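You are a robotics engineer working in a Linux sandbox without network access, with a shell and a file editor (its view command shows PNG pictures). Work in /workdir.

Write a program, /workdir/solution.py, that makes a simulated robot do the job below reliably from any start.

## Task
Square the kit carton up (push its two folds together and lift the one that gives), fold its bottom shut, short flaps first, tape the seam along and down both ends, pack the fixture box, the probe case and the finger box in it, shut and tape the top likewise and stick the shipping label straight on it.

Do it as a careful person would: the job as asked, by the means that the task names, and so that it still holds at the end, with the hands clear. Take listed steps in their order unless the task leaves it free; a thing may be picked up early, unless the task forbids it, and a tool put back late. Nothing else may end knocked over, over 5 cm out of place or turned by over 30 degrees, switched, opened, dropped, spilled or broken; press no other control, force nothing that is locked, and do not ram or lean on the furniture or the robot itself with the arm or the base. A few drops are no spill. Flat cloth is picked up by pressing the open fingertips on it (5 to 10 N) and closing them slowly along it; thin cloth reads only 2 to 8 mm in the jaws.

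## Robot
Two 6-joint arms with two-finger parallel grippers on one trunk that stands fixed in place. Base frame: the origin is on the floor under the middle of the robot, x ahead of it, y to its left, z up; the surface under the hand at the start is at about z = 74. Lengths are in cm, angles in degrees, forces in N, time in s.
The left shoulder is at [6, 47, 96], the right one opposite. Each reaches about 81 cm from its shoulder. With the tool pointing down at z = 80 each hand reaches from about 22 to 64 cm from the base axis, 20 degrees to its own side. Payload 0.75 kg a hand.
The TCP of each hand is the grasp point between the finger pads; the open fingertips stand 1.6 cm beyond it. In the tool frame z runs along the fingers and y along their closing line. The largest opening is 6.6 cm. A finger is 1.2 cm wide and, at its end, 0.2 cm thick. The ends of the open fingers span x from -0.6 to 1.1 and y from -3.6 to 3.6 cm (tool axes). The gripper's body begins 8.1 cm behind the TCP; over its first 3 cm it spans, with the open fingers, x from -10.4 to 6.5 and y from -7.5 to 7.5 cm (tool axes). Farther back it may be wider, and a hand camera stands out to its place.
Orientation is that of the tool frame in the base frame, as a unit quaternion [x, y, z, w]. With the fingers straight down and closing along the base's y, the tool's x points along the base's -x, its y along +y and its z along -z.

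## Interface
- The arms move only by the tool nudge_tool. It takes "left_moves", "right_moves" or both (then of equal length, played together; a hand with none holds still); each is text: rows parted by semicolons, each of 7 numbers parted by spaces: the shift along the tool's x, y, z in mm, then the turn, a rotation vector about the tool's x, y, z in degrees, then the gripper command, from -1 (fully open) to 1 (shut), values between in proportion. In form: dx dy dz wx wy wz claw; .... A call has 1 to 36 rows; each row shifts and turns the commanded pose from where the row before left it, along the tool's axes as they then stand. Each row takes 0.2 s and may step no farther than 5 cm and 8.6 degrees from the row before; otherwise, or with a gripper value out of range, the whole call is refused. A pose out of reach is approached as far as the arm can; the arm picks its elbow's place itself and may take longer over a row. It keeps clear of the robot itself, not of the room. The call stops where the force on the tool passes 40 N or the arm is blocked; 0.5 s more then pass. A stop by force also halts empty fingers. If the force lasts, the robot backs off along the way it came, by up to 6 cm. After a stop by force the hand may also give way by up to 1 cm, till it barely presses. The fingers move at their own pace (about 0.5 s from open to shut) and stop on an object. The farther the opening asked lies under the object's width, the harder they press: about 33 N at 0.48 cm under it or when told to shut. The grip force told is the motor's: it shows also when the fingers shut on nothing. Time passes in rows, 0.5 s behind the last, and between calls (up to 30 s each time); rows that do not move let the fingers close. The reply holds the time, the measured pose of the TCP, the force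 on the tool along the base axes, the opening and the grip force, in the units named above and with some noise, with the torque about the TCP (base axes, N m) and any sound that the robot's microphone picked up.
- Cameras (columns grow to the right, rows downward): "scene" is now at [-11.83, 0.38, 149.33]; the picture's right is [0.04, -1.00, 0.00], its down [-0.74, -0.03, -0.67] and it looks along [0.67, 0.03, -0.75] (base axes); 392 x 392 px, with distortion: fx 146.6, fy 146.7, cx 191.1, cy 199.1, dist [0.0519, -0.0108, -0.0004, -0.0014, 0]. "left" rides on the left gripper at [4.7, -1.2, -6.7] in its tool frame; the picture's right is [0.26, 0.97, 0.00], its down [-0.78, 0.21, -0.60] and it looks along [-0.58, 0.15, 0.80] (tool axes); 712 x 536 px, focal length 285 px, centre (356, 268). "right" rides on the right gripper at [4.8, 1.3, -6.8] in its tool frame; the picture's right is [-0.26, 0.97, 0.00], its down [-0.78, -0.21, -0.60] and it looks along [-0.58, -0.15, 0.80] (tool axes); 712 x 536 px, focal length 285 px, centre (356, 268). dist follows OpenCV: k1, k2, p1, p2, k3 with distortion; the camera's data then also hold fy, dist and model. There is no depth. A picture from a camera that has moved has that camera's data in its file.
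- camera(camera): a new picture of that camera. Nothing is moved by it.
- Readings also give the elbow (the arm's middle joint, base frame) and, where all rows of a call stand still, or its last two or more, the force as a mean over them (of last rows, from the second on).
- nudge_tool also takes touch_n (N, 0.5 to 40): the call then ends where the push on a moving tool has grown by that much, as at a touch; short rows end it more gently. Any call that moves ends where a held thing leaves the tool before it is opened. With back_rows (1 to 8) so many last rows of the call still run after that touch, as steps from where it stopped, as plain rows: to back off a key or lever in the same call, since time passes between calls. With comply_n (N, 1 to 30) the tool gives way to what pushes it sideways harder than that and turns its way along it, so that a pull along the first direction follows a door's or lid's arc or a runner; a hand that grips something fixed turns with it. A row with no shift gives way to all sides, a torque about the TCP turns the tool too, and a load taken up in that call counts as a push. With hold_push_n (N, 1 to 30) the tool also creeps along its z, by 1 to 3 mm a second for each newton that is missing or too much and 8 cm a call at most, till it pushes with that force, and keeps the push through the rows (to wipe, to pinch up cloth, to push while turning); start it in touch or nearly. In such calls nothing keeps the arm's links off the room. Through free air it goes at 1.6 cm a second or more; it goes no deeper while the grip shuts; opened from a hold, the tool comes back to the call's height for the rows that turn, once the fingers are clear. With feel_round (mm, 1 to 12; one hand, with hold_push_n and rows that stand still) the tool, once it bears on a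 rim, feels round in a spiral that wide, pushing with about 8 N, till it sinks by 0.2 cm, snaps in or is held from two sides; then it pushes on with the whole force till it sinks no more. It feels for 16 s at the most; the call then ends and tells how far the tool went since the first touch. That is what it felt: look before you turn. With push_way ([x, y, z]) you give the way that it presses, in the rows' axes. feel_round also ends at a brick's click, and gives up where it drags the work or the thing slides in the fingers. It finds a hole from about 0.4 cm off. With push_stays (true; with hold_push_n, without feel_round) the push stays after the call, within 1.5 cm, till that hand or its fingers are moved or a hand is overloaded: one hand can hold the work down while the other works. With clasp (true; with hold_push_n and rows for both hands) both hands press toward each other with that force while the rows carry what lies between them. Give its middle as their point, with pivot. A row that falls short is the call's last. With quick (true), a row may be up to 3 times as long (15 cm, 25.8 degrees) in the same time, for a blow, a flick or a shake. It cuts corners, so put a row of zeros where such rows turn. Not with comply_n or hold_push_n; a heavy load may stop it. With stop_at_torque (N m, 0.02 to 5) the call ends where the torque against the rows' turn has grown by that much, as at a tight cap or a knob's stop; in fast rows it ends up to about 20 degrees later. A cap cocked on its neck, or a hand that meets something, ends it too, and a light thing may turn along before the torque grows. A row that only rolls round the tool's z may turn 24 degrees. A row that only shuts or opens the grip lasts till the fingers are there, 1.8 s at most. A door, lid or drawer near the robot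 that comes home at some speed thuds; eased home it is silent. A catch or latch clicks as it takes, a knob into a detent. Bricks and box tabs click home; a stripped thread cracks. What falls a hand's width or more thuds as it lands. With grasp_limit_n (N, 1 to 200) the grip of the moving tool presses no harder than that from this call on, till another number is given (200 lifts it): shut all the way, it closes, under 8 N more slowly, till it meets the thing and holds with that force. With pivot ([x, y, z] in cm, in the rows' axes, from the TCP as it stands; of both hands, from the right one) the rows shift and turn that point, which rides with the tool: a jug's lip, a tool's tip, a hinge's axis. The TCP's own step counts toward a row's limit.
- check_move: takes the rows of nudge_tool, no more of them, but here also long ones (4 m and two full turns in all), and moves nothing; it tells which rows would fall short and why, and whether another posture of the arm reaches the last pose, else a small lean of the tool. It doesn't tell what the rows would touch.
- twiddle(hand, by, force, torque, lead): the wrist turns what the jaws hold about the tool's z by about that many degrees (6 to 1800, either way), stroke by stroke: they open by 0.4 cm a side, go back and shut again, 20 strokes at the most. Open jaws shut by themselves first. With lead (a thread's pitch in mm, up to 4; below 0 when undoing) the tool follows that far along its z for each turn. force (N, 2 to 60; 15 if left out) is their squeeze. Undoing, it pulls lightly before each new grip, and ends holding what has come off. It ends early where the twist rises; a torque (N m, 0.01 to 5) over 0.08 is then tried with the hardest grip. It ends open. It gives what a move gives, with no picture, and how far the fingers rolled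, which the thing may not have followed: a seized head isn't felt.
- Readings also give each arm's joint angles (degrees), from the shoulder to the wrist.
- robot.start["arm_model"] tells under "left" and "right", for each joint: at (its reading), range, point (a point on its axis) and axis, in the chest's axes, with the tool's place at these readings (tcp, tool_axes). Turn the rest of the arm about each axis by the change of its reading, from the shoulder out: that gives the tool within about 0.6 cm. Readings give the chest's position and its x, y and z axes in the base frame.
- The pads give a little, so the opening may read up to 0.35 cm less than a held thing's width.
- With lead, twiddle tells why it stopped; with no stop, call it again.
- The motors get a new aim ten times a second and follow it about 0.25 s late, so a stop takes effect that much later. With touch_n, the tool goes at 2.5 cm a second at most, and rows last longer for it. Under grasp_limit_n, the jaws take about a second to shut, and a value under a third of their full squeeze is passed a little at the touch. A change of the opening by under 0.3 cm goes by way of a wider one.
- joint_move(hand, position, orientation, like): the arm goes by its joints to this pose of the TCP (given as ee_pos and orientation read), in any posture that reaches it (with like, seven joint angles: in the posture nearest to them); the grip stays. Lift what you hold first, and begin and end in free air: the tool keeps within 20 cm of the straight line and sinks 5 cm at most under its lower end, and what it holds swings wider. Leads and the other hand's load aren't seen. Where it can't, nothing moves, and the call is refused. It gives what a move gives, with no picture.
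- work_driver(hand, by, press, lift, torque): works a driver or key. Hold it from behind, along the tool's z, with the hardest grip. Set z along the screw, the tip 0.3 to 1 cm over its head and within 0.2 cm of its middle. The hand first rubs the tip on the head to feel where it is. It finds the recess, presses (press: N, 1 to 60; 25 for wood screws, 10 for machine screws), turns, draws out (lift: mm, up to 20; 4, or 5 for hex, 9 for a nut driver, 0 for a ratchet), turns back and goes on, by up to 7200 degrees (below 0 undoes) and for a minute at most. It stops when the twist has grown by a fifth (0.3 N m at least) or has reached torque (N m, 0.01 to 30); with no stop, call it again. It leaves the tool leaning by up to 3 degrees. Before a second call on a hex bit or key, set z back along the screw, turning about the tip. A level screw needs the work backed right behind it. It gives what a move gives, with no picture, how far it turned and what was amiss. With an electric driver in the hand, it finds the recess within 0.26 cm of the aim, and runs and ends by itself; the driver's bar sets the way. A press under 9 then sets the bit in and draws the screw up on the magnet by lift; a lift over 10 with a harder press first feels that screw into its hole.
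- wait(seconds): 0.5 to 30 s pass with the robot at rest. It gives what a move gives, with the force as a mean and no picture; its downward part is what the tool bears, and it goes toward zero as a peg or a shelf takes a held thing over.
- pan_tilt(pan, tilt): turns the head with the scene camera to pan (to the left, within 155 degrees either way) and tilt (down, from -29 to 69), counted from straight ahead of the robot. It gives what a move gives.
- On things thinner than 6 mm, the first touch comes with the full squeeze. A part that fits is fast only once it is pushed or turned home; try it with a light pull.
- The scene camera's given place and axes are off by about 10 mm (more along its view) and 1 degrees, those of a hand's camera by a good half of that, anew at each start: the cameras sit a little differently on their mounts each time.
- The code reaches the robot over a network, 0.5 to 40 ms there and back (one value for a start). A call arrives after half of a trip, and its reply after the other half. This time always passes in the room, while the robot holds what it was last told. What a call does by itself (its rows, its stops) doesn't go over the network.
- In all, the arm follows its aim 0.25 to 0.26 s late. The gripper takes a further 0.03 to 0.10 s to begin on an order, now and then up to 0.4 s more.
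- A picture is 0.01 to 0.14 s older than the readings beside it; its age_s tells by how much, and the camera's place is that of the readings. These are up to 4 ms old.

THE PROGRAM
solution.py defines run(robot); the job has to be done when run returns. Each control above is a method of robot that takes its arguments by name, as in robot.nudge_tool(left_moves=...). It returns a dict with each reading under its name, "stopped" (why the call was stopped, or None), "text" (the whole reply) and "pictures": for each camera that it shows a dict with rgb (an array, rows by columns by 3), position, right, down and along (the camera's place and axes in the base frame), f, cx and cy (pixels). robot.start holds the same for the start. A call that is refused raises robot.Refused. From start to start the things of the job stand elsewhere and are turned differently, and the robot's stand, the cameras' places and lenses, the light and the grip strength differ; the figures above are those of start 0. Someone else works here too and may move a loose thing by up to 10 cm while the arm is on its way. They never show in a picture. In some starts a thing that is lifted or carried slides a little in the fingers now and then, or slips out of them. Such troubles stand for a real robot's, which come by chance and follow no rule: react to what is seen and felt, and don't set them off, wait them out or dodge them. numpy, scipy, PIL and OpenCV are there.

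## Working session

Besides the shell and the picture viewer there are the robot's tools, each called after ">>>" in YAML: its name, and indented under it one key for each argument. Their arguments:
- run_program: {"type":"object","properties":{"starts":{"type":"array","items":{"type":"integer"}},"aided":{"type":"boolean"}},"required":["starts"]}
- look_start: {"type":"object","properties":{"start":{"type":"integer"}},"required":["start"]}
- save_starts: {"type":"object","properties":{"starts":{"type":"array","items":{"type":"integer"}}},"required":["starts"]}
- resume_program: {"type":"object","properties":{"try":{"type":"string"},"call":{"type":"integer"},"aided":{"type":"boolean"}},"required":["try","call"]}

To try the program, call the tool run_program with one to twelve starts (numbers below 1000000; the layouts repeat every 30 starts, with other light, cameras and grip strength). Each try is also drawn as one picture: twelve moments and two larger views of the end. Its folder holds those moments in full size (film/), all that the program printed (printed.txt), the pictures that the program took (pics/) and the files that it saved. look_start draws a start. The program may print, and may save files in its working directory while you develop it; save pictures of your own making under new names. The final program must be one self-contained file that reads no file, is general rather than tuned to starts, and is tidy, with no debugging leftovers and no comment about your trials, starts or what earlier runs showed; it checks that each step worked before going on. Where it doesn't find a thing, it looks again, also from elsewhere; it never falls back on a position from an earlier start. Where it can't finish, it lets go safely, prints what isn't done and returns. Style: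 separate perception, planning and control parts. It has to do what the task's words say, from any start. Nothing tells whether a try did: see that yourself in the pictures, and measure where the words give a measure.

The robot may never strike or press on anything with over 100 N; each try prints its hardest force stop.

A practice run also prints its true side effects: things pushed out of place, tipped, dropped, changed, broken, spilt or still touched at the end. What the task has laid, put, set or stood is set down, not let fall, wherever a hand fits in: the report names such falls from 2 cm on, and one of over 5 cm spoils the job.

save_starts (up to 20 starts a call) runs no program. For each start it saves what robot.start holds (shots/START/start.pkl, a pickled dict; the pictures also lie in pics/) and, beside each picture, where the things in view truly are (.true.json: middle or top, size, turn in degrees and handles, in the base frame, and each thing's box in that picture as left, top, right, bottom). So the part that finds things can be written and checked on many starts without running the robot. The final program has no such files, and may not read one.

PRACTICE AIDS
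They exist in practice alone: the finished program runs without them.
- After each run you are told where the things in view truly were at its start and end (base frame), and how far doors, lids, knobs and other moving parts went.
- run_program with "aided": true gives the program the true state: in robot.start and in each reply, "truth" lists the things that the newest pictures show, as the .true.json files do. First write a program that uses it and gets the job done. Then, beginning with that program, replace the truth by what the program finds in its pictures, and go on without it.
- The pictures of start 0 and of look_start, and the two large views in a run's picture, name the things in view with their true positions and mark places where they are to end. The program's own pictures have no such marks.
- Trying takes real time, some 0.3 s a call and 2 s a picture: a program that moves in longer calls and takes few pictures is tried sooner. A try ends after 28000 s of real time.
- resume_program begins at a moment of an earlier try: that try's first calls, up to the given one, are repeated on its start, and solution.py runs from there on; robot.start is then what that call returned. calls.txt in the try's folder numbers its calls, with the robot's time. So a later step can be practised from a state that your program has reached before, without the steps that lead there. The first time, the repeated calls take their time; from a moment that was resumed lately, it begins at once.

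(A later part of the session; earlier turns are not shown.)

View /workdir/v/s0_scene.png

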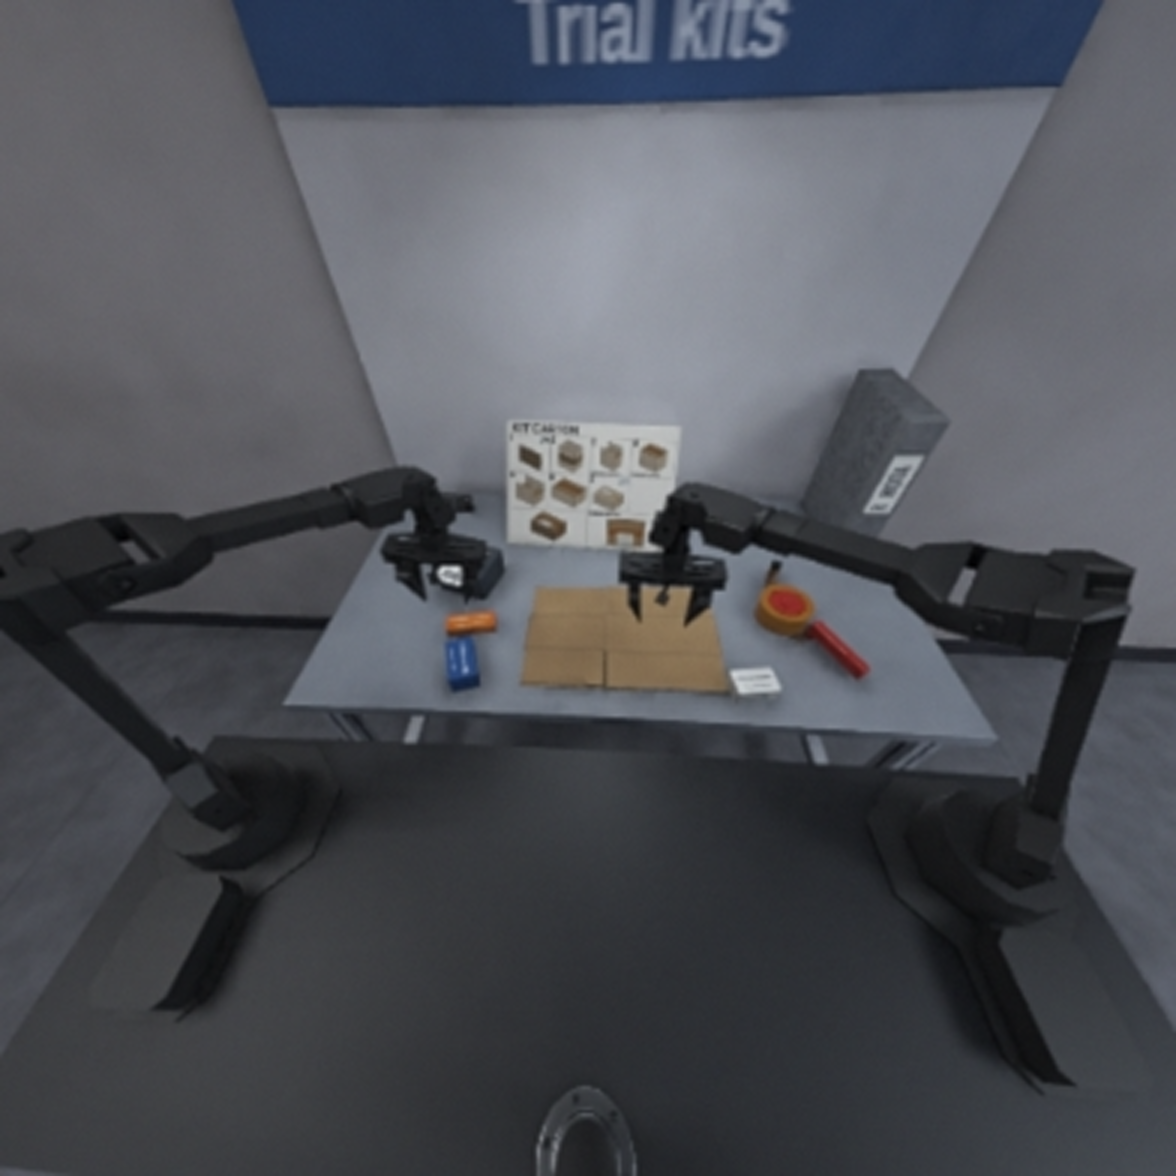

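View /workdir/v/s0_hands.png

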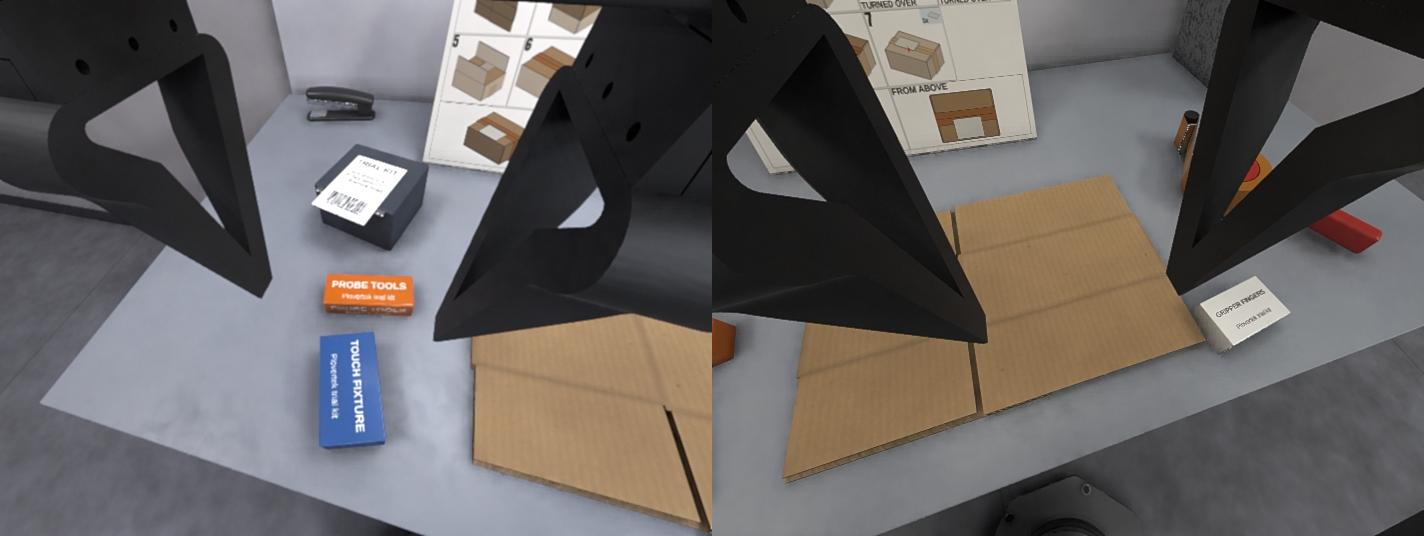

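```bash
cd /workdir; python3 -c "
import pickle,cv2,numpy as np,json
ims=[]
for s in range(20):
    d=pickle.load(open(f'shots/{s}/start.pkl','rb'))
    p=d['pictures']['scene']
    X=np.array([55,0,74.])-p['position']
    u=p['cx']+p['f']*X@p['right']/(X@p['along']); v=p['cy']+p['f']*X@p['down']/(X@p['along'])
    u=int(u);v=int(v)
    c=p['rgb'][v-65:v+55,max(0,u-125):max(0,u-125)+250]
    c=cv2.resize(c,(500,240),interpolation=cv2.INTER_CUBIC)
    cv2.putText(c,str(s),(5,20),0,0.7,(255,255,0),2)
    ims.append(c)
im=np.vstack([np.hstack(ims[i*4:i*4+4]) for i in range(5)])
cv2.imwrite('v/all.png',im[:,:,::-1])
for s in range(20):
    names=set()
    for c in ('scene','left','right'):
        for t in json.load(open(f'shots/{s}/pics/000_{c}.true.json'))['things']:
            if 'carton' not in t['name'] and t['name'] not in ['fixture box','probe case','finger box','shipping label','label feeder']:
                names.add((t['name'],str(t.get('centre')),str(t.get('size')),t.get('yaw'),str(t.get('handles'))))
    print(s,names)
"
```

```text
0 {('red tape gun', '[51.6, -42.4, 76.9]', '[30.7, 12.5, 5.8]', 26.0, '[[43.9, -48.0, 76.9]]')}
1 set()
2 {('red tape gun', '[50.8, -38.3, 76.9]', '[30.7, 12.5, 5.8]', 33.0, '[[43.8, -44.8, 76.9]]')}
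3 set()
4 {('red tape gun', '[53.8, -38.7, 76.9]', '[30.7, 12.5, 5.8]', 34.0, '[[47.0, -45.3, 76.9]]')}
5 set()
6 set()
7 set()
8 set()
9 set()
10 set()
11 set()
12 set()
13 {('leaflet', '[76.7, -5.6, 87.3]', '[42.0, 19.3, 26.5]', -93.0, 'None')}
14 {('red tape gun', '[48.5, -36.8, 76.9]', '[30.7, 12.5, 5.8]', 9.0, '[[39.5, -39.9, 76.9]]')}
15 {('leaflet', '[75.5, -4.4, 87.3]', '[42.0, 19.3, 26.5]', -87.0, 'None')}
16 set()
17 set()
18 {('red tape gun', '[49.9, -43.8, 76.9]', '[30.7, 12.5, 5.8]', 2.0, '[[40.6, -45.9, 76.9]]')}
19 set()
```

View /workdir/v/all.png

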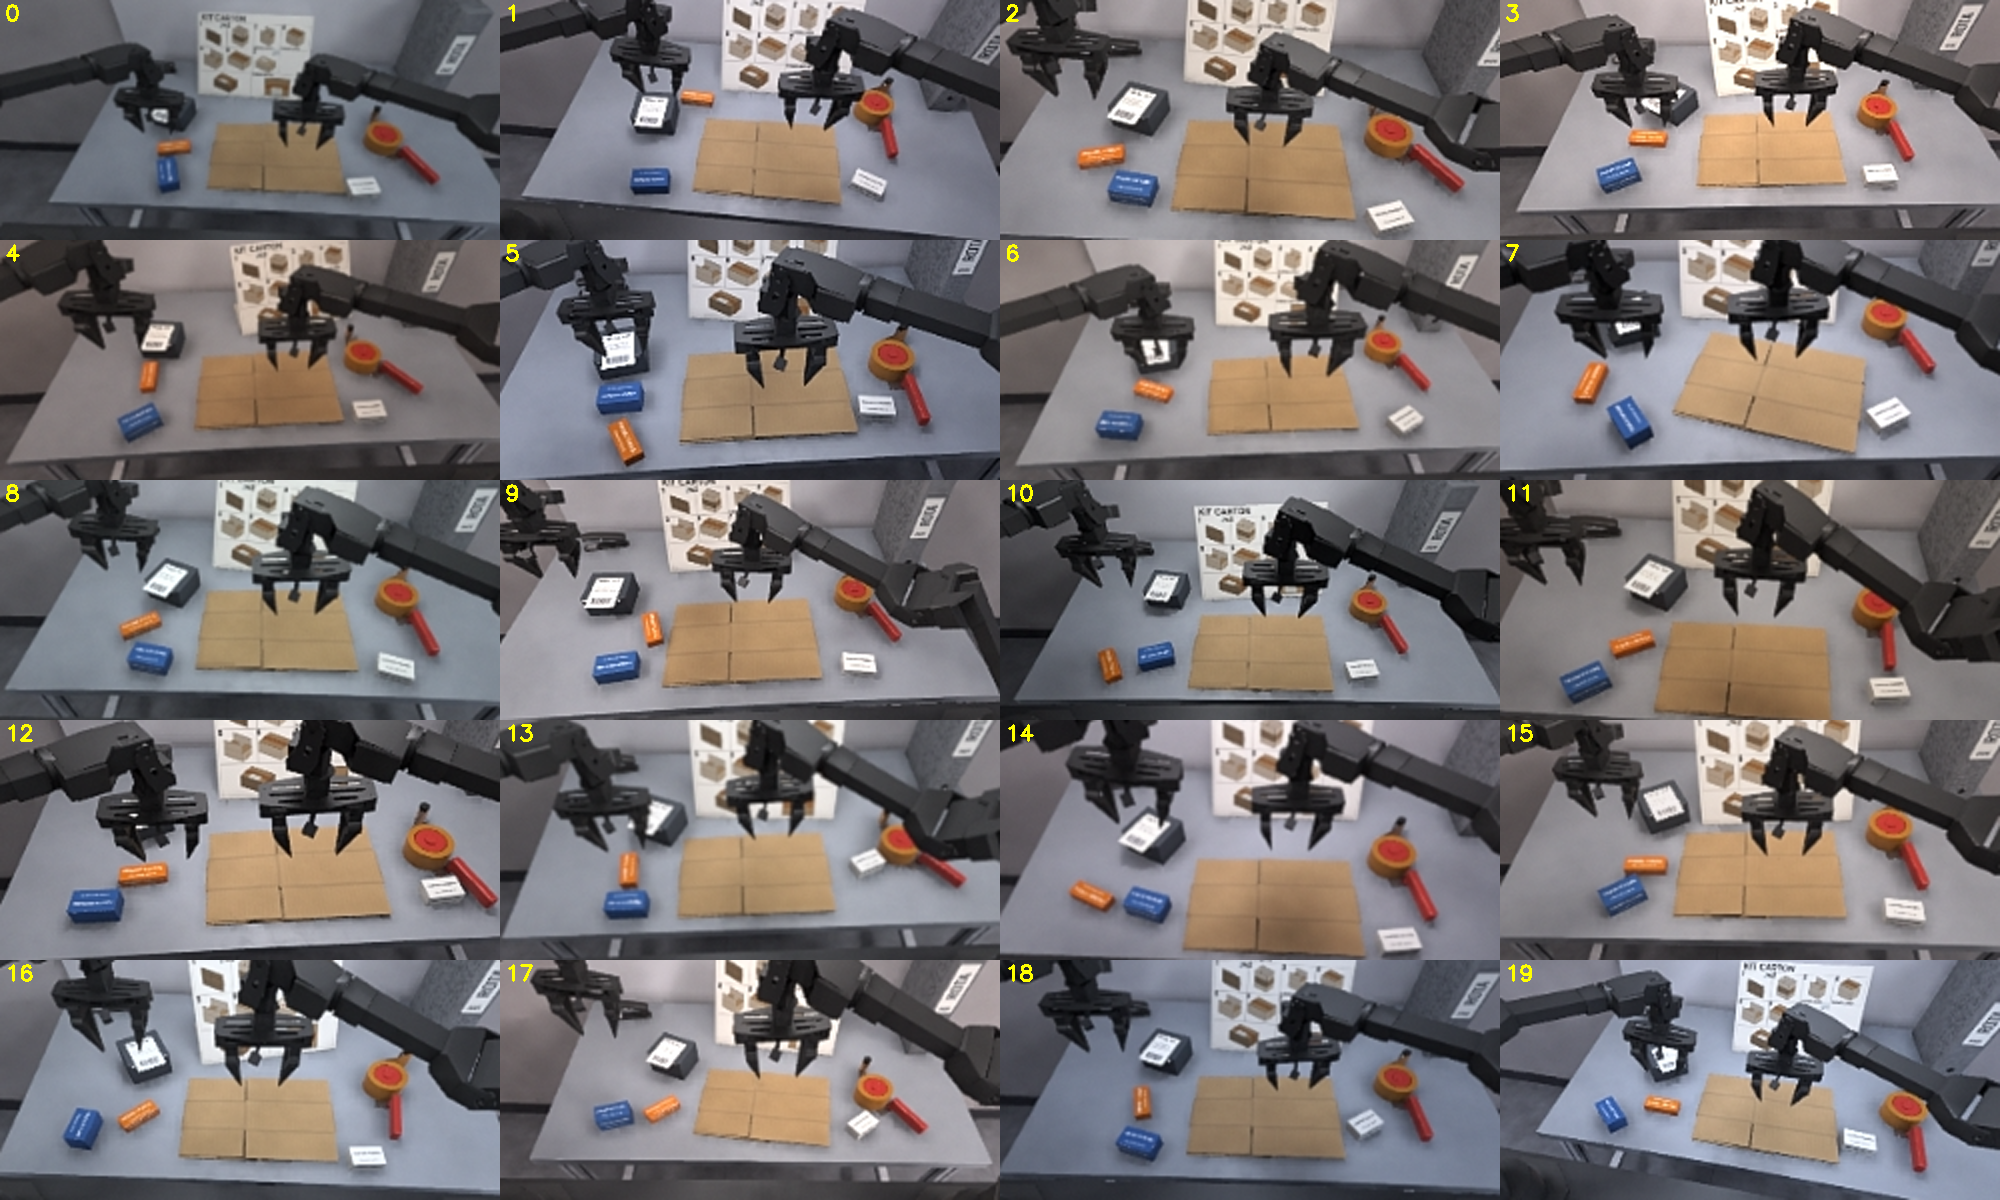

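```bash
cd /workdir; cat > solution.py <<'E'
import numpy as np, cv2, pickle
from scipy.spatial.transform import Rotation as Rot

def look_R(cam_side, along, up=(0,0,1)):
    pass

def pose(r,h):
    return np.array(r[h+'_ee_pos']), Rot.from_quat(r[h+'_orientation'])

def rows(p0,R0,p1,R1,g):
    n=int(max(np.linalg.norm(p1-p0)/3,np.degrees((R0.inv()*R1).magnitude())/7,1))+1
    rv=(R0.inv()*R1).as_rotvec()/n
    out=[];R=R0
    for i in range(n):
        d=R.inv().apply((p1-p0)/n)*10
        out.append(' '.join('%.2f'%v for v in [*d,*np.degrees(rv),g]))
        R=R*Rot.from_rotvec(rv)
    return '; '.join(out)

DOWN=Rot.from_quat([0,1,0,0])
def run(robot):
    r=robot.start
    print(r.keys()); print(r.get('truth'))
    def go(h,p,R,g=-1):
        nonlocal r
        p0,R0=pose(r,h)
        r=robot.nudge_tool(**{h+'_moves':rows(p0,R0,np.array(p,float),R,g)})
        print('GO',h,p,R.as_quat().round(3)); print(r['text']); print(list(r['pictures']))
    Ry=lambda a:Rot.from_euler('y',a,degrees=True)
    Rz=lambda a:Rot.from_euler('z',a,degrees=True)
    Rx=lambda a:Rot.from_euler('x',a,degrees=True)
    go('right',[52,-5,92],Rz(10)*Ry(-45)*DOWN)
    c=robot.camera(camera='right'); print(c.keys(), c['text'])
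    go('right',[62,-14,95],Rz(10)*Ry(-45)*DOWN)
    c=robot.camera(camera='right')
    go('right',[62,3,95],Rz(10)*Ry(-45)*DOWN)
    c=robot.camera(camera='right')
    go('right',[62,-8,84],Rz(10)*Ry(-45)*DOWN)
    c=robot.camera(camera='right')
    go('right',[45,-20,100],DOWN)
    go('right',[52,-42,92],Ry(20)*DOWN)
    c=robot.camera(camera='right')
    go('right',[58,-40,86],Ry(20)*DOWN)
    c=robot.camera(camera='right')
    go('right',[58,-40,95],Ry(20)*DOWN)
    go('right',[56,-44,86],Rz(70)*Ry(-20)*DOWN)
    c=robot.camera(camera='right')
    go('left',[52,32,88],DOWN)
    c=robot.camera(camera='left')
    go('left',[46,34,84],Ry(-45)*DOWN)
    c=robot.camera(camera='left')
    for i in range(3):
        r=robot.nudge_tool(left_moves='0 0 0 0 0 0 -1'); print(r['text'])
    print(robot.check_move(left_moves='0 0 -100 0 0 0 -1; 0 0 900 0 0 0 -1'))
    c=robot.camera(camera='scene')
E
```

```text
(no output)
```

>>> run_program:
  starts: [0]
  aided: true

```text
start 0: the program ran to its end; ended at 23 s after 25 calls; force stops 0; side effects: none; picture: runs/003_start0/film.png
truly, at the start (base frame, cm): kit carton middle [48.0, 3.5, 74.2], turned -90.0 degrees; fixture box middle [37.5, 27.2, 76.2], turned -162.0 degrees; kit carton inside top [43.5, 3.5, 82.8], turned -90.0 degrees; probe case middle [48.6, 27.9, 75.4], turned -80.0 degrees; finger box middle [35.8, -29.9, 75.7], turned -81.0 degrees; shipping label middle [60.7, 31.7, 81.5], turned -107.0 degrees; kit carton back bottom flap middle [38.6, -13.5, 75.2], turned to 0.0 degrees (shut 90.0, open 0.0); kit carton back wall middle [48.0, -13.5, 75.2], turned to 178.0 degrees (shut 90.0, open 0.0); kit carton front bottom flap middle [38.6, 3.5, 74.2], turned to 0.0 degrees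 (shut 90.0, open 0.0); kit carton left bottom flap middle [39.0, 7.0, 74.9], turned to 0.0 degrees (shut 90.0, open 0.0); kit carton left wall middle [48.0, 7.0, 74.9], turned to 2.0 degrees (shut 90.0, open 0.0); kit carton back top flap middle [57.4, -13.5, 75.2], turned to 0.0 degrees (shut 90.0, open 0.0); label feeder middle [63.2, 30.9, 77.7], turned -107.0 degrees; kit carton left top flap middle [57.0, 7.0, 74.9], turned to 0.0 degrees (shut 90.0, open 0.0); kit carton front top flap middle [57.4, 3.5, 74.2], turned to 0.0 degrees (shut 90.0, open 0.0); red tape gun middle [51.6, -42.4, 76.9], turned 26.0 degrees
truly, at the end (base frame, cm): fixture box middle [37.5, 27.2, 76.2], turned -162.0 degrees; kit carton inside top [43.5, 3.5, 82.8], turned -90.0 degrees; probe case middle [48.6, 27.9, 75.4], turned -80.0 degrees; finger box middle [35.8, -29.9, 75.7], turned -81.0 degrees; shipping label middle [60.7, 31.7, 81.5], turned -107.0 degrees; red tape gun middle [51.6, -42.4, 76.9], turned 26.0 degrees; label feeder middle [63.2, 30.9, 77.7], turned -107.0 degrees; kit carton left wall middle [48.0, 7.0, 74.9], turned to 2.0 degrees (shut 90.0, open 0.0); kit carton right top flap middle [57.0, -17.0, 74.5], turned to -0.0 degrees (shut 90.0, open 0.0); kit carton left bottom flap middle [39.0, 7.0, 74.9], turned to 0.0 degrees (shut 90.0, open 0.0); kit carton left top flap middle [57.0, 7.0, 74.9], turned to 0.0 degrees (shut 90.0, open 0.0); kit carton right wall middle [48.0, -17.0, 74.5], turned to 2.0 degrees (shut 90.0, open 0.0); kit carton back top flap middle [57.4, -13.5, 75.2], turned to 0.0 degrees (shut 90.0, open 0.0); kit carton back wall middle [48.0, -13.5, 75.2], turned to 178.0 degrees (shut 90.0, open 0.0); kit carton front bottom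 flap middle [38.6, 3.5, 74.2], turned to 0.0 degrees (shut 90.0, open 0.0); kit carton front top flap middle [57.4, 3.5, 74.2], turned to 0.0 degrees (shut 90.0, open 0.0)
truly, parts that move: kit carton back bottom flap turns from 90 (shut) to 0 (open) degrees: 0 at the start, 0 to 0 on the way, 0 at the end; kit carton back wall turns from 90 (shut) to 0 (open) degrees: 178 at the start, 178 to 178 on the way, 178 at the end; kit carton front bottom flap turns from 90 (shut) to 0 (open) degrees: 0 at the start, 0 to 0 on the way, 0 at the end; kit carton left bottom flap turns from 90 (shut) to 0 (open) degrees: 0 at the start, 0 to 0 on the way, 0 at the end; kit carton left wall turns from 90 (shut) to 0 (open) degrees: 2 at the start, 2 to 2 on the way, 2 at the end; kit carton back top flap turns from 90 (shut) to 0 (open) degrees: 0 at the start, 0 to 0 on the way, 0 at the end; kit carton left top flap turns from 90 (shut) to 0 (open) degrees: 0 at the start, 0 to 0 on the way, 0 at the end; kit carton front top flap turns from 90 (shut) to 0 (open) degrees: 0 at the start, 0 to 0 on the way, 0 at the end
8.6, 27.9, 75.4], 'size': [10.5, 4.2, 2.8], 'yaw': -80.0, 'tilt': 0, 'foot_top_z': [74.0, 76.8]}, {'name': 'finger box', 'centre': [35.8, -29.9, 75.7], 'size': [8.0, 5.0, 3.4], 'yaw': -81.0, 'tilt': 0, 'foot_top_z': [74.0, 77.4]}, {'name': 'shipping label', 'centre': [60.7, 31.7, 81.5], 'size': [7.6, 11.4, 0.0], 'yaw': -107.0, 'tilt': 0, 'foot_top_z': [81.4, 81.6]}, {'name': 'red tape gun', 'centre': [51.6, -42.4, 76.9], 'size': [30.7, 12.5, 5.8], 'yaw': 26.0, 'tilt': 0, 'foot_top_z': [74.0, 79.8], 'handles': [[43.9, -48.0, 76.9]]}, {'name': 'label feeder', 'centre': [63.2, 30.9, 77.7], 'size': [12.0, 11.8, 7.5], 'yaw': -107.0, 'tilt': 0, 'foot_top_z': [74.0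, 81.5]}, {'name': 'kit carton left wall', 'centre': [48.0, 7.0, 74.9], 'moves': 'turns', 'axis': [-1.0, 0.0, 0.0], 'pivot': [48.0, -1.5, 75.0], 'now': 2.0, 'shut_open': [90.0, 0.0]}, {'name': 'kit carton right top flap', 'centre': [57.0, -17.0, 74.5], 'handles': [[60.5, -17.0, 74.5]], 'moves': 'turns', 'axis': [0.0, -1.0, 0.03], 'pivot': [52.7, -17.0, 74.5], 'now': -0.0, 'shut_open': [90.0, 0.0]}, {'name': 'kit carton left bottom flap', 'centre': [39.0, 7.0, 74.9], 'handles': [[35.5, 4.3, 75.0]], 'moves': 'turns', 'axis': [0.0, -1.0, 0.03], 'pivot': [43.3, 7.0, 74.9], 'now': 0.0, 'shut_open': [90.0, 0.0]}, {'name': 'kit carton left top flap', 'centre': [57.0, 7.0, 74.9], 'handles': [[60.5, 7.0, 74.9]], 'moves': 'turns', 'axis': [0.0, 1.0, -0.03], 'pivot': [52.7, 7.0, 74.9], 'now': 0.0, 'shut_open': [90.0, 0.0]}, {'name': 'kit carton right wall', 'centre': [48.0, -17.0, 74.5], 'moves': 'turns', 'axis': [-1.0, 0.0, 0.0], 'pivot': [48.0, -8.5, 74.3], 'now': 2.0, 'shut_open': [90.0, 0.0]}, {'name': 'kit carton back top flap', 'centre': [57.4, -13.5, 75.2], 'handles': [[60.9, -13.5, 75.2]], 'moves': 'turns', 'axis': [0.0, 1.0, 0.0], 'pivot': [53.1, -13.5, 75.2], 'now': 0.0, 'shut_open': [90.0, 0.0]}, {'name': 'kit carton back wall', 'centre': [48.0, -13.5, 75.2], 'moves': 'turns', 'axis': [-1.0, 0.0, 0.0], 'pivot': [48.0, -25.5, 75.0], 'now': 178.0, 'shut_open': [90.0, 0.0]}, {'name': 'kit carton front bottom flap', 'centre': [38.6, 3.5, 74.2], 'handles': [[35.1, 7.4, 74.2]], 'moves': 'turns', 'axis': [0.0, 1.0, 0.0], 'pivot': [42.9, 3.5, 74.2], 'now': 0.0, 'shut_open': [90.0, 0.0]}, {'name': 'kit carton front top flap', 'centre': [57.4, 3.5, 74.2], 'handles': [[60.9, 3.5, 74.2]], 'moves': 'turns', 'axis': [0.0, -1.0, 0.0], 'pivot': [53.1, 3.5, 74.2], 'now': 0.0, 'shut_open':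 [90.0, 0.0]}], 'pictures': {}}
```

>>> save_starts:
  starts: [20,21,22,23,24,25,26,27,28,29]

```text
shots/20: start.pkl, pics/000_scene.true.json, pics/000_right.true.json, pics/000_left.true.json
shots/21: start.pkl, pics/000_scene.true.json, pics/000_right.true.json, pics/000_left.true.json
shots/22: start.pkl, pics/000_scene.true.json, pics/000_right.true.json, pics/000_left.true.json
shots/23: start.pkl, pics/000_scene.true.json, pics/000_right.true.json, pics/000_left.true.json
shots/24: start.pkl, pics/000_scene.true.json, pics/000_right.true.json, pics/000_left.true.json
shots/25: start.pkl, pics/000_scene.true.json, pics/000_right.true.json, pics/000_left.true.json
shots/26: start.pkl, pics/000_scene.true.json, pics/000_right.true.json, pics/000_left.true.json
shots/27: start.pkl, pics/000_scene.true.json, pics/000_right.true.json, pics/000_left.true.json
shots/28: start.pkl, pics/000_scene.true.json, pics/000_right.true.json, pics/000_left.true.json
shots/29: start.pkl, pics/000_scene.true.json, pics/000_right.true.json, pics/000_left.true.json
```

```bash
cd /workdir; ls runs/003_start0 runs/003_start0/pics; cat runs/003_start0/calls.txt | cut -c1-200; cut -c1-400 runs/003_start0/printed.txt | head -150
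```

```text
runs/003_start0:
calls.txt
film
film.png
pics
printed.txt
solution.py

runs/003_start0/pics:
000_left.json
000_left.png
000_right.json
000_right.png
000_scene.json
000_scene.png
002_right.json
002_right.png
004_right.json
004_right.png
006_right.json
006_right.png
009_right.json
009_right.png
012_right.json
012_right.png
015_right.json
015_right.png
018_right.json
018_right.png
021_left.json
021_left.png
023_left.json
023_left.png
028_scene.json
028_scene.png
1 2.0 s nudge_tool
2 2.0 s camera
3 3.5 s nudge_tool
4 3.5 s camera
5 4.9 s nudge_tool
6 4.9 s camera
7 6.3 s nudge_tool
8 6.4 s camera
9 8.7 s nudge_tool
10 11.1 s nudge_tool
11 11.1 s camera
12 12.4 s nudge_tool
13 12.4 s camera
14 13.4 s nudge_tool
15 16.3 s nudge_tool
16 16.4 s camera
17 18.4 s nudge_tool
18 18.4 s camera
19 20.6 s nudge_tool
20 20.6 s camera
21 21.3 s nudge_tool
22 22.1 s nudge_tool
23 22.8 s nudge_tool
24 22.8 s check_move
25 22.8 s camera
dict_keys(['stopped', 'text', 't', 'left_ee_pos', 'left_orientation', 'left_force', 'left_torque', 'left_gripper_width', 'left_grasp_force', 'left_joint angles', 'left_elbow', 'right_ee_pos', 'right_orientation', 'right_force', 'right_torque', 'right_gripper_width', 'right_grasp_force', 'right_joint angles', 'right_elbow', 'chest position', 'chest axes', 'head pan, tilt', 'truth', 'pictures', 'arm
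[{'name': 'kit carton', 'centre': [48.0, 3.5, 74.2], 'size': [24.0, 10.1, 0.4], 'yaw': -90.0, 'tilt': 0, 'foot_top_z': [74.0, 74.3]}, {'name': 'fixture box', 'centre': [37.5, 27.2, 76.2], 'size': [9.5, 5.5, 4.5], 'yaw': -162.0, 'tilt': 0, 'foot_top_z': [74.0, 78.5]}, {'name': 'kit carton inside', 'top': [43.5, 3.5, 82.8], 'size': [22.8, 15.8], 'yaw': -90.0}, {'name': 'probe case', 'centre': [48.6,
GO right [52, -5, 92] [-0.081  0.92   0.033  0.381]
t: 2.0
left_ee_pos: [36.72, 25.2, 97.51]
left_orientation: [0.001, 1.0, 0.007, -0.008]
left_force: [0.1, 1.2, 0.5]
left_torque: [-0.11, -0.02, -0.05]
left_gripper_width: 6.61
left_grasp_force: 0.0
left_joint angles: [35.4, 6.1, 0.0, 98.8, -0.1, 76.3, 35.2]
left_elbow: [13.46, 41.56, 125.46]
right_ee_pos: [51.57, -4.85, 92.17]
right_orientation: [-0.08, 0.921, 0.035, 0.379]
right_force: [-2.8, -3.4, 1.0]
right_torque: [-0.05, 0.04, -0.01]
right_gripper_width: 6.59
right_grasp_force: 0.1
right_joint angles: [51.3, 36.4, 0.0, 73.5, -43.4, 42.2, 67.1]
right_elbow: [20.48, -29.27, 116.55]
right joints allow a turn about the tool's z of: [100.0, -240.0]
chest position: [-0.03, 0.0, 96.0]
chest axes: [[1.0, 0.0, 0.0], [0.0, 1.0, 0.0], [0.0, 0.0, 1.0]]
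head pan, tilt: [2.5, 48.2]
[]
dict_keys(['stopped', 'text', 'taken', 'truth', 'pictures']) taken
GO right [62, -14, 95] [-0.081  0.92   0.033  0.381]
t: 3.5
left_ee_pos: [36.72, 25.2, 97.51]
left_orientation: [0.001, 1.0, 0.007, -0.008]
left_force: [-0.7, 0.9, -0.7]
left_torque: [-0.05, -0.03, 0.0]
left_gripper_width: 6.61
left_grasp_force: 0.2
left_joint angles: [35.4, 6.1, 0.0, 98.8, -0.1, 76.3, 35.3]
left_elbow: [13.46, 41.56, 125.46]
right_ee_pos: [62.16, -14.19, 94.73]
right_orientation: [-0.078, 0.922, 0.035, 0.378]
right_force: [-8.9, -5.2, -0.7]
right_torque: [0.1, -0.08, 0.07]
right_gripper_width: 6.59
right_grasp_force: 0.0
right_joint angles: [35.6, 37.5, 0.0, 66.4, -29.4, 38.2, 43.0]
right_elbow: [24.61, -33.52, 116.32]
right joints allow a turn about the tool's z of: [130.0, -210.0]
chest position: [-0.03, 0.0, 96.0]
chest axes: [[1.0, 0.0, 0.0], [0.0, 1.0, 0.0], [0.0, 0.0, 1.0]]
head pan, tilt: [2.5, 48.2]
[]
GO right [62, 3, 95] [-0.081  0.92   0.033  0.381]
t: 4.9
left_ee_pos: [36.73, 25.21, 97.51]
left_orientation: [0.001, 1.0, 0.007, -0.008]
left_force: [-0.6, 0.0, -0.2]
left_torque: [-0.06, -0.04, -0.01]
left_gripper_width: 6.61
left_grasp_force: 0.1
left_joint angles: [35.4, 6.1, 0.0, 98.8, -0.1, 76.3, 35.3]
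left_elbow: [13.46, 41.56, 125.46]
right_ee_pos: [62.23, -3.27, 94.75]
right_orientation: [-0.081, 0.919, 0.032, 0.384]
right_force: [-6.9, -7.3, -1.1]
right_torque: [0.04, -0.08, -0.04]
right_gripper_width: 6.59
right_grasp_force: 0.0
right_joint angles: [44.3, 62.8, 0.0, 18.8, -27.2, 61.6, 39.3]
right_elbow: [26.91, -26.45, 104.22]
right hand out of reach, approached as far as the arm can: row 4 (row 4: the arm is stretched; short by 0.6 cm and 0.0 degrees)
right joints allow a turn about the tool's z of: [140.0, -210.0]
chest position: [-0.03, 0.0, 96.0]
chest axes: [[1.0, 0.0, 0.0], [0.0, 1.0, 0.0], [0.0, 0.0, 1.0]]
head pan, tilt: [2.5, 48.2]
[]
GO right [62, -8, 84] [-0.081  0.92   0.033  0.381]
t: 6.3
left_ee_pos: [36.73, 25.21, 97.51]
left_orientation: [0.001, 1.0, 0.007, -0.008]
left_force: [-0.2, 0.5, 0.7]
left_torque: [-0.04, 0.0, -0.03]
left_gripper_width: 6.61
left_grasp_force: 0.0
left_joint angles: [35.4, 6.1, 0.0, 98.8, -0.1, 76.3, 35.3]
left_elbow: [13.46, 41.56, 125.46]
right_ee_pos: [61.71, -7.92, 82.83]
right_orientation: [-0.086, 0.923, 0.029, 0.374]
right_force: [8.9, 8.8, -3.2]
right_torque: [-0.03, 0.04, -0.02]
right_gripper_width: 6.59
right_grasp_force: 0.1
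right_joint angles: [41.2, 54.9, 0.0, 57.0, -39.2, 35.1, 56.5]
right_elbow: [27.08, -28.56, 108.55]
right joints allow a turn about the tool's z of: [120.0, -230.0]
chest position: [-0.03, 0.0, 96.0]
chest axes: [[1.0, 0.0, 0.0], [0.0, 1.0, 0.0], [0.0, 0.0, 1.0]]
head pan, tilt: [2.5, 48.2]
[]
GO right [45, -20, 100] [0. 1. 0. 0.]
t: 8.7
left_ee_pos: [36.73, 25.21, 97.51]
left_orientation: [0.001, 1.0, 0.007, -0.008]
left_force: [-0.1, 0.4, 0.3]
left_torque: [-0.03, -0.02, -0.02]
left_gripper_width: 6.61
left_grasp_force: 0.1
left_joint angles: [35.4, 6.1, 0.0, 98.8, -0.1, 76.3, 35.3]
left_elbow: [13.46, 41.56, 125.46]
right_ee_pos: [44.76, -20.03, 99.94]
right_orientation: [0.002, 1.0, 0.004, 0.002]
right_force: [1.2, 0.1, -2.7]
right_torque: [0.0, -0.08, -0.03]
right_gripper_width: 6.59
right_grasp_force: 0.0
right_joint angles: [34.7, 22.8, 0.0, 69.9, 0.3, 86.9, 34.8]
right_elbow: [20.13, -37.4, 121.21]
right joints allow a turn about the tool's z of: [140.0, -210.0]
chest position: [-0.03, 0.0, 96.0]
chest axes: [[1.0, 0.0, 0.0], [0.0, 1.0, 0.0], [0.0, 0.0, 1.0]]
head pan, tilt: [2.5, 48.2]
[]
GO right [52, -42, 92] [ 0.     0.985  0.    -0.174]
t: 11.1
left_ee_pos: [36.72, 25.21, 97.51]
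left_orientation: [0.001, 1.0, 0.007, -0.008]
left_force: [0.1, 0.3, -0.9]
left_torque: [-0.04, -0.03, -0.04]
left_gripper_width: 6.61
left_grasp_force: 0.1
left_joint angles: [35.4, 6.1, 0.0, 98.8, -0.1, 76.4, 35.3]
left_elbow: [13.46, 41.56, 125.46]
right_ee_pos: [51.99, -41.87, 92.59]
right_orientation: [0.0, 0.985, 0.012, -0.17]
right_force: [-10.8, -0.3, -1.3]
right_torque: [-0.01, -0.06, -0.08]
right_gripper_width: 6.59
right_grasp_force: 0.1
right_joint angles: [5.0, 38.2, 0.0, 60.4, 3.1, 100.9, 5.1]
right_elbow: [28.84, -45.23, 115.79]
right joints allow a turn about the tool's z of: [170.0, -180.0]
chest position: [-0.03, 0.0, 96.0]
chest axes: [[1.0, 0.0, 0.0], [0.0, 1.0, 0.0], [0.0, 0.0, 1.0]]
head pan, tilt: [2.5, 48.2]
[]
GO right [58, -40, 86] [ 0.     0.985  0.    -0.174]
t: 12.4
left_ee_pos: [36.72, 25.21, 97.51]
left_orientation: [0.001, 1.0, 0.007, -0.008]
left_force: [-0.3, 0.9, 0.4]
left_torque: [-0.06, -0.04, -0.03]
left_gripper_width: 6.61
left_grasp_force: 0.0
```

```bash
cd /workdir; cat > tile.py <<'E'
import sys,cv2,numpy as np
# usage: tile.py out cols scale files...   (hand pictures are turned upright)
out,cols,sc=sys.argv[1],int(sys.argv[2]),float(sys.argv[3])
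ims=[]
for f in sys.argv[4:]:
    im=cv2.imread(f)
    if im is None: print('missing',f); continue
    if ('left' in f or 'right' in f) and im.shape[:2]==(536,712): im=im[::-1,::-1]
    elif 'scene' in f and im.shape[0]==392: im=cv2.resize(im[60:330,16:376],(712,536),interpolation=cv2.INTER_CUBIC)
    im=cv2.resize(im,None,fx=sc,fy=sc,interpolation=cv2.INTER_CUBIC if sc>1 else cv2.INTER_AREA)
    cv2.putText(im,f.split('/')[-1][:-4],(4,16),0,0.5,(0,255,255),1)
    ims.append(im)
h=max(i.shape[0] for i in ims);w=max(i.shape[1] for i in ims)
ims=[cv2.copyMakeBorder(i,0,h-i.shape[0],0,w-i.shape[1],0) for i in ims]
while len(ims)%cols: ims.append(np.zeros_like(ims[0]))
cv2.imwrite(out,np.vstack([np.hstack(ims[i:i+cols]) for i in range(0,len(ims),cols)]))
E
P=runs/003_start0/pics; python3 tile.py v/a.png 2 1.3 $P/002_right.png $P/004_right.png $P/006_right.png $P/009_right.png;  python3 tile.py v/b.png 3 0.95 $P/012_right.png $P/015_right.png $P/018_right.png $P/021_left.png $P/023_left.png $P/028_scene.png; tail -n 65 runs/003_start0/printed.txt | cut -c1-600 | grep -v "^right\|^chest\|^head"
```

```text
left_torque: [-0.05, 0.08, -0.06]
left_gripper_width: 6.61
left_grasp_force: 0.1
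left_joint angles: [25.9, 14.9, 0.0, 132.7, -117.2, 20.1, 138.0]
left_elbow: [17.89, 41.3, 123.28]
left joints allow a turn about the tool's z of: [310.0, -30.0]
t: 22.1
left_ee_pos: [46.63, 34.05, 83.94]
left_orientation: [-0.002, 0.924, -0.002, 0.382]
left_force: [3.5, -1.9, -0.4]
left_mean force: [3.92, -1.4, -0.44]
left_torque: [-0.01, 0.08, -0.06]
left_gripper_width: 6.61
left_grasp_force: 0.1
left_joint angles: [25.9, 14.9, 0.0, 132.8, -117.2, 20.1, 138.0]
left_elbow: [17.89, 41.3, 123.28]
left joints allow a turn about the tool's z of: [310.0, -30.0]
t: 22.8
left_ee_pos: [46.61, 34.05, 83.93]
left_orientation: [-0.002, 0.924, -0.002, 0.382]
left_force: [3.5, -1.5, -0.2]
left_mean force: [3.97, -1.47, -0.5]
left_torque: [-0.05, 0.09, -0.09]
left_gripper_width: 6.61
left_grasp_force: 0.1
left_joint angles: [26.0, 14.9, 0.0, 132.8, -117.2, 20.1, 138.0]
left_elbow: [17.89, 41.3, 123.28]
left joints allow a turn about the tool's z of: [310.0, -30.0]
{'stopped': None, 'text': 'left hand would fall short: row 2 (row 2: joint 2 at its end (1 is at the shoulder); short by 50.2 cm and 0.0 degrees; no clear posture reaches the last pose from here)', 'left hand would fall short': 'row 2 (row 2: joint 2 at its end (1 is at the shoulder); short by 50.2 cm and 0.0 degrees; no clear posture reaches the last pose from here)', 'truth': [{'name': 'fixture box', 'centre': [37.5, 27.2, 76.2], 'size': [9.5, 5.5, 4.5], 'yaw': -162.0, 'tilt': 0, 'foot_top_z': [74.0, 78.5]}, {'name': 'kit carton inside', 'top': [43.5, 3.5, 82.8], 'size': [22.8, 15.8], 'yaw':
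```

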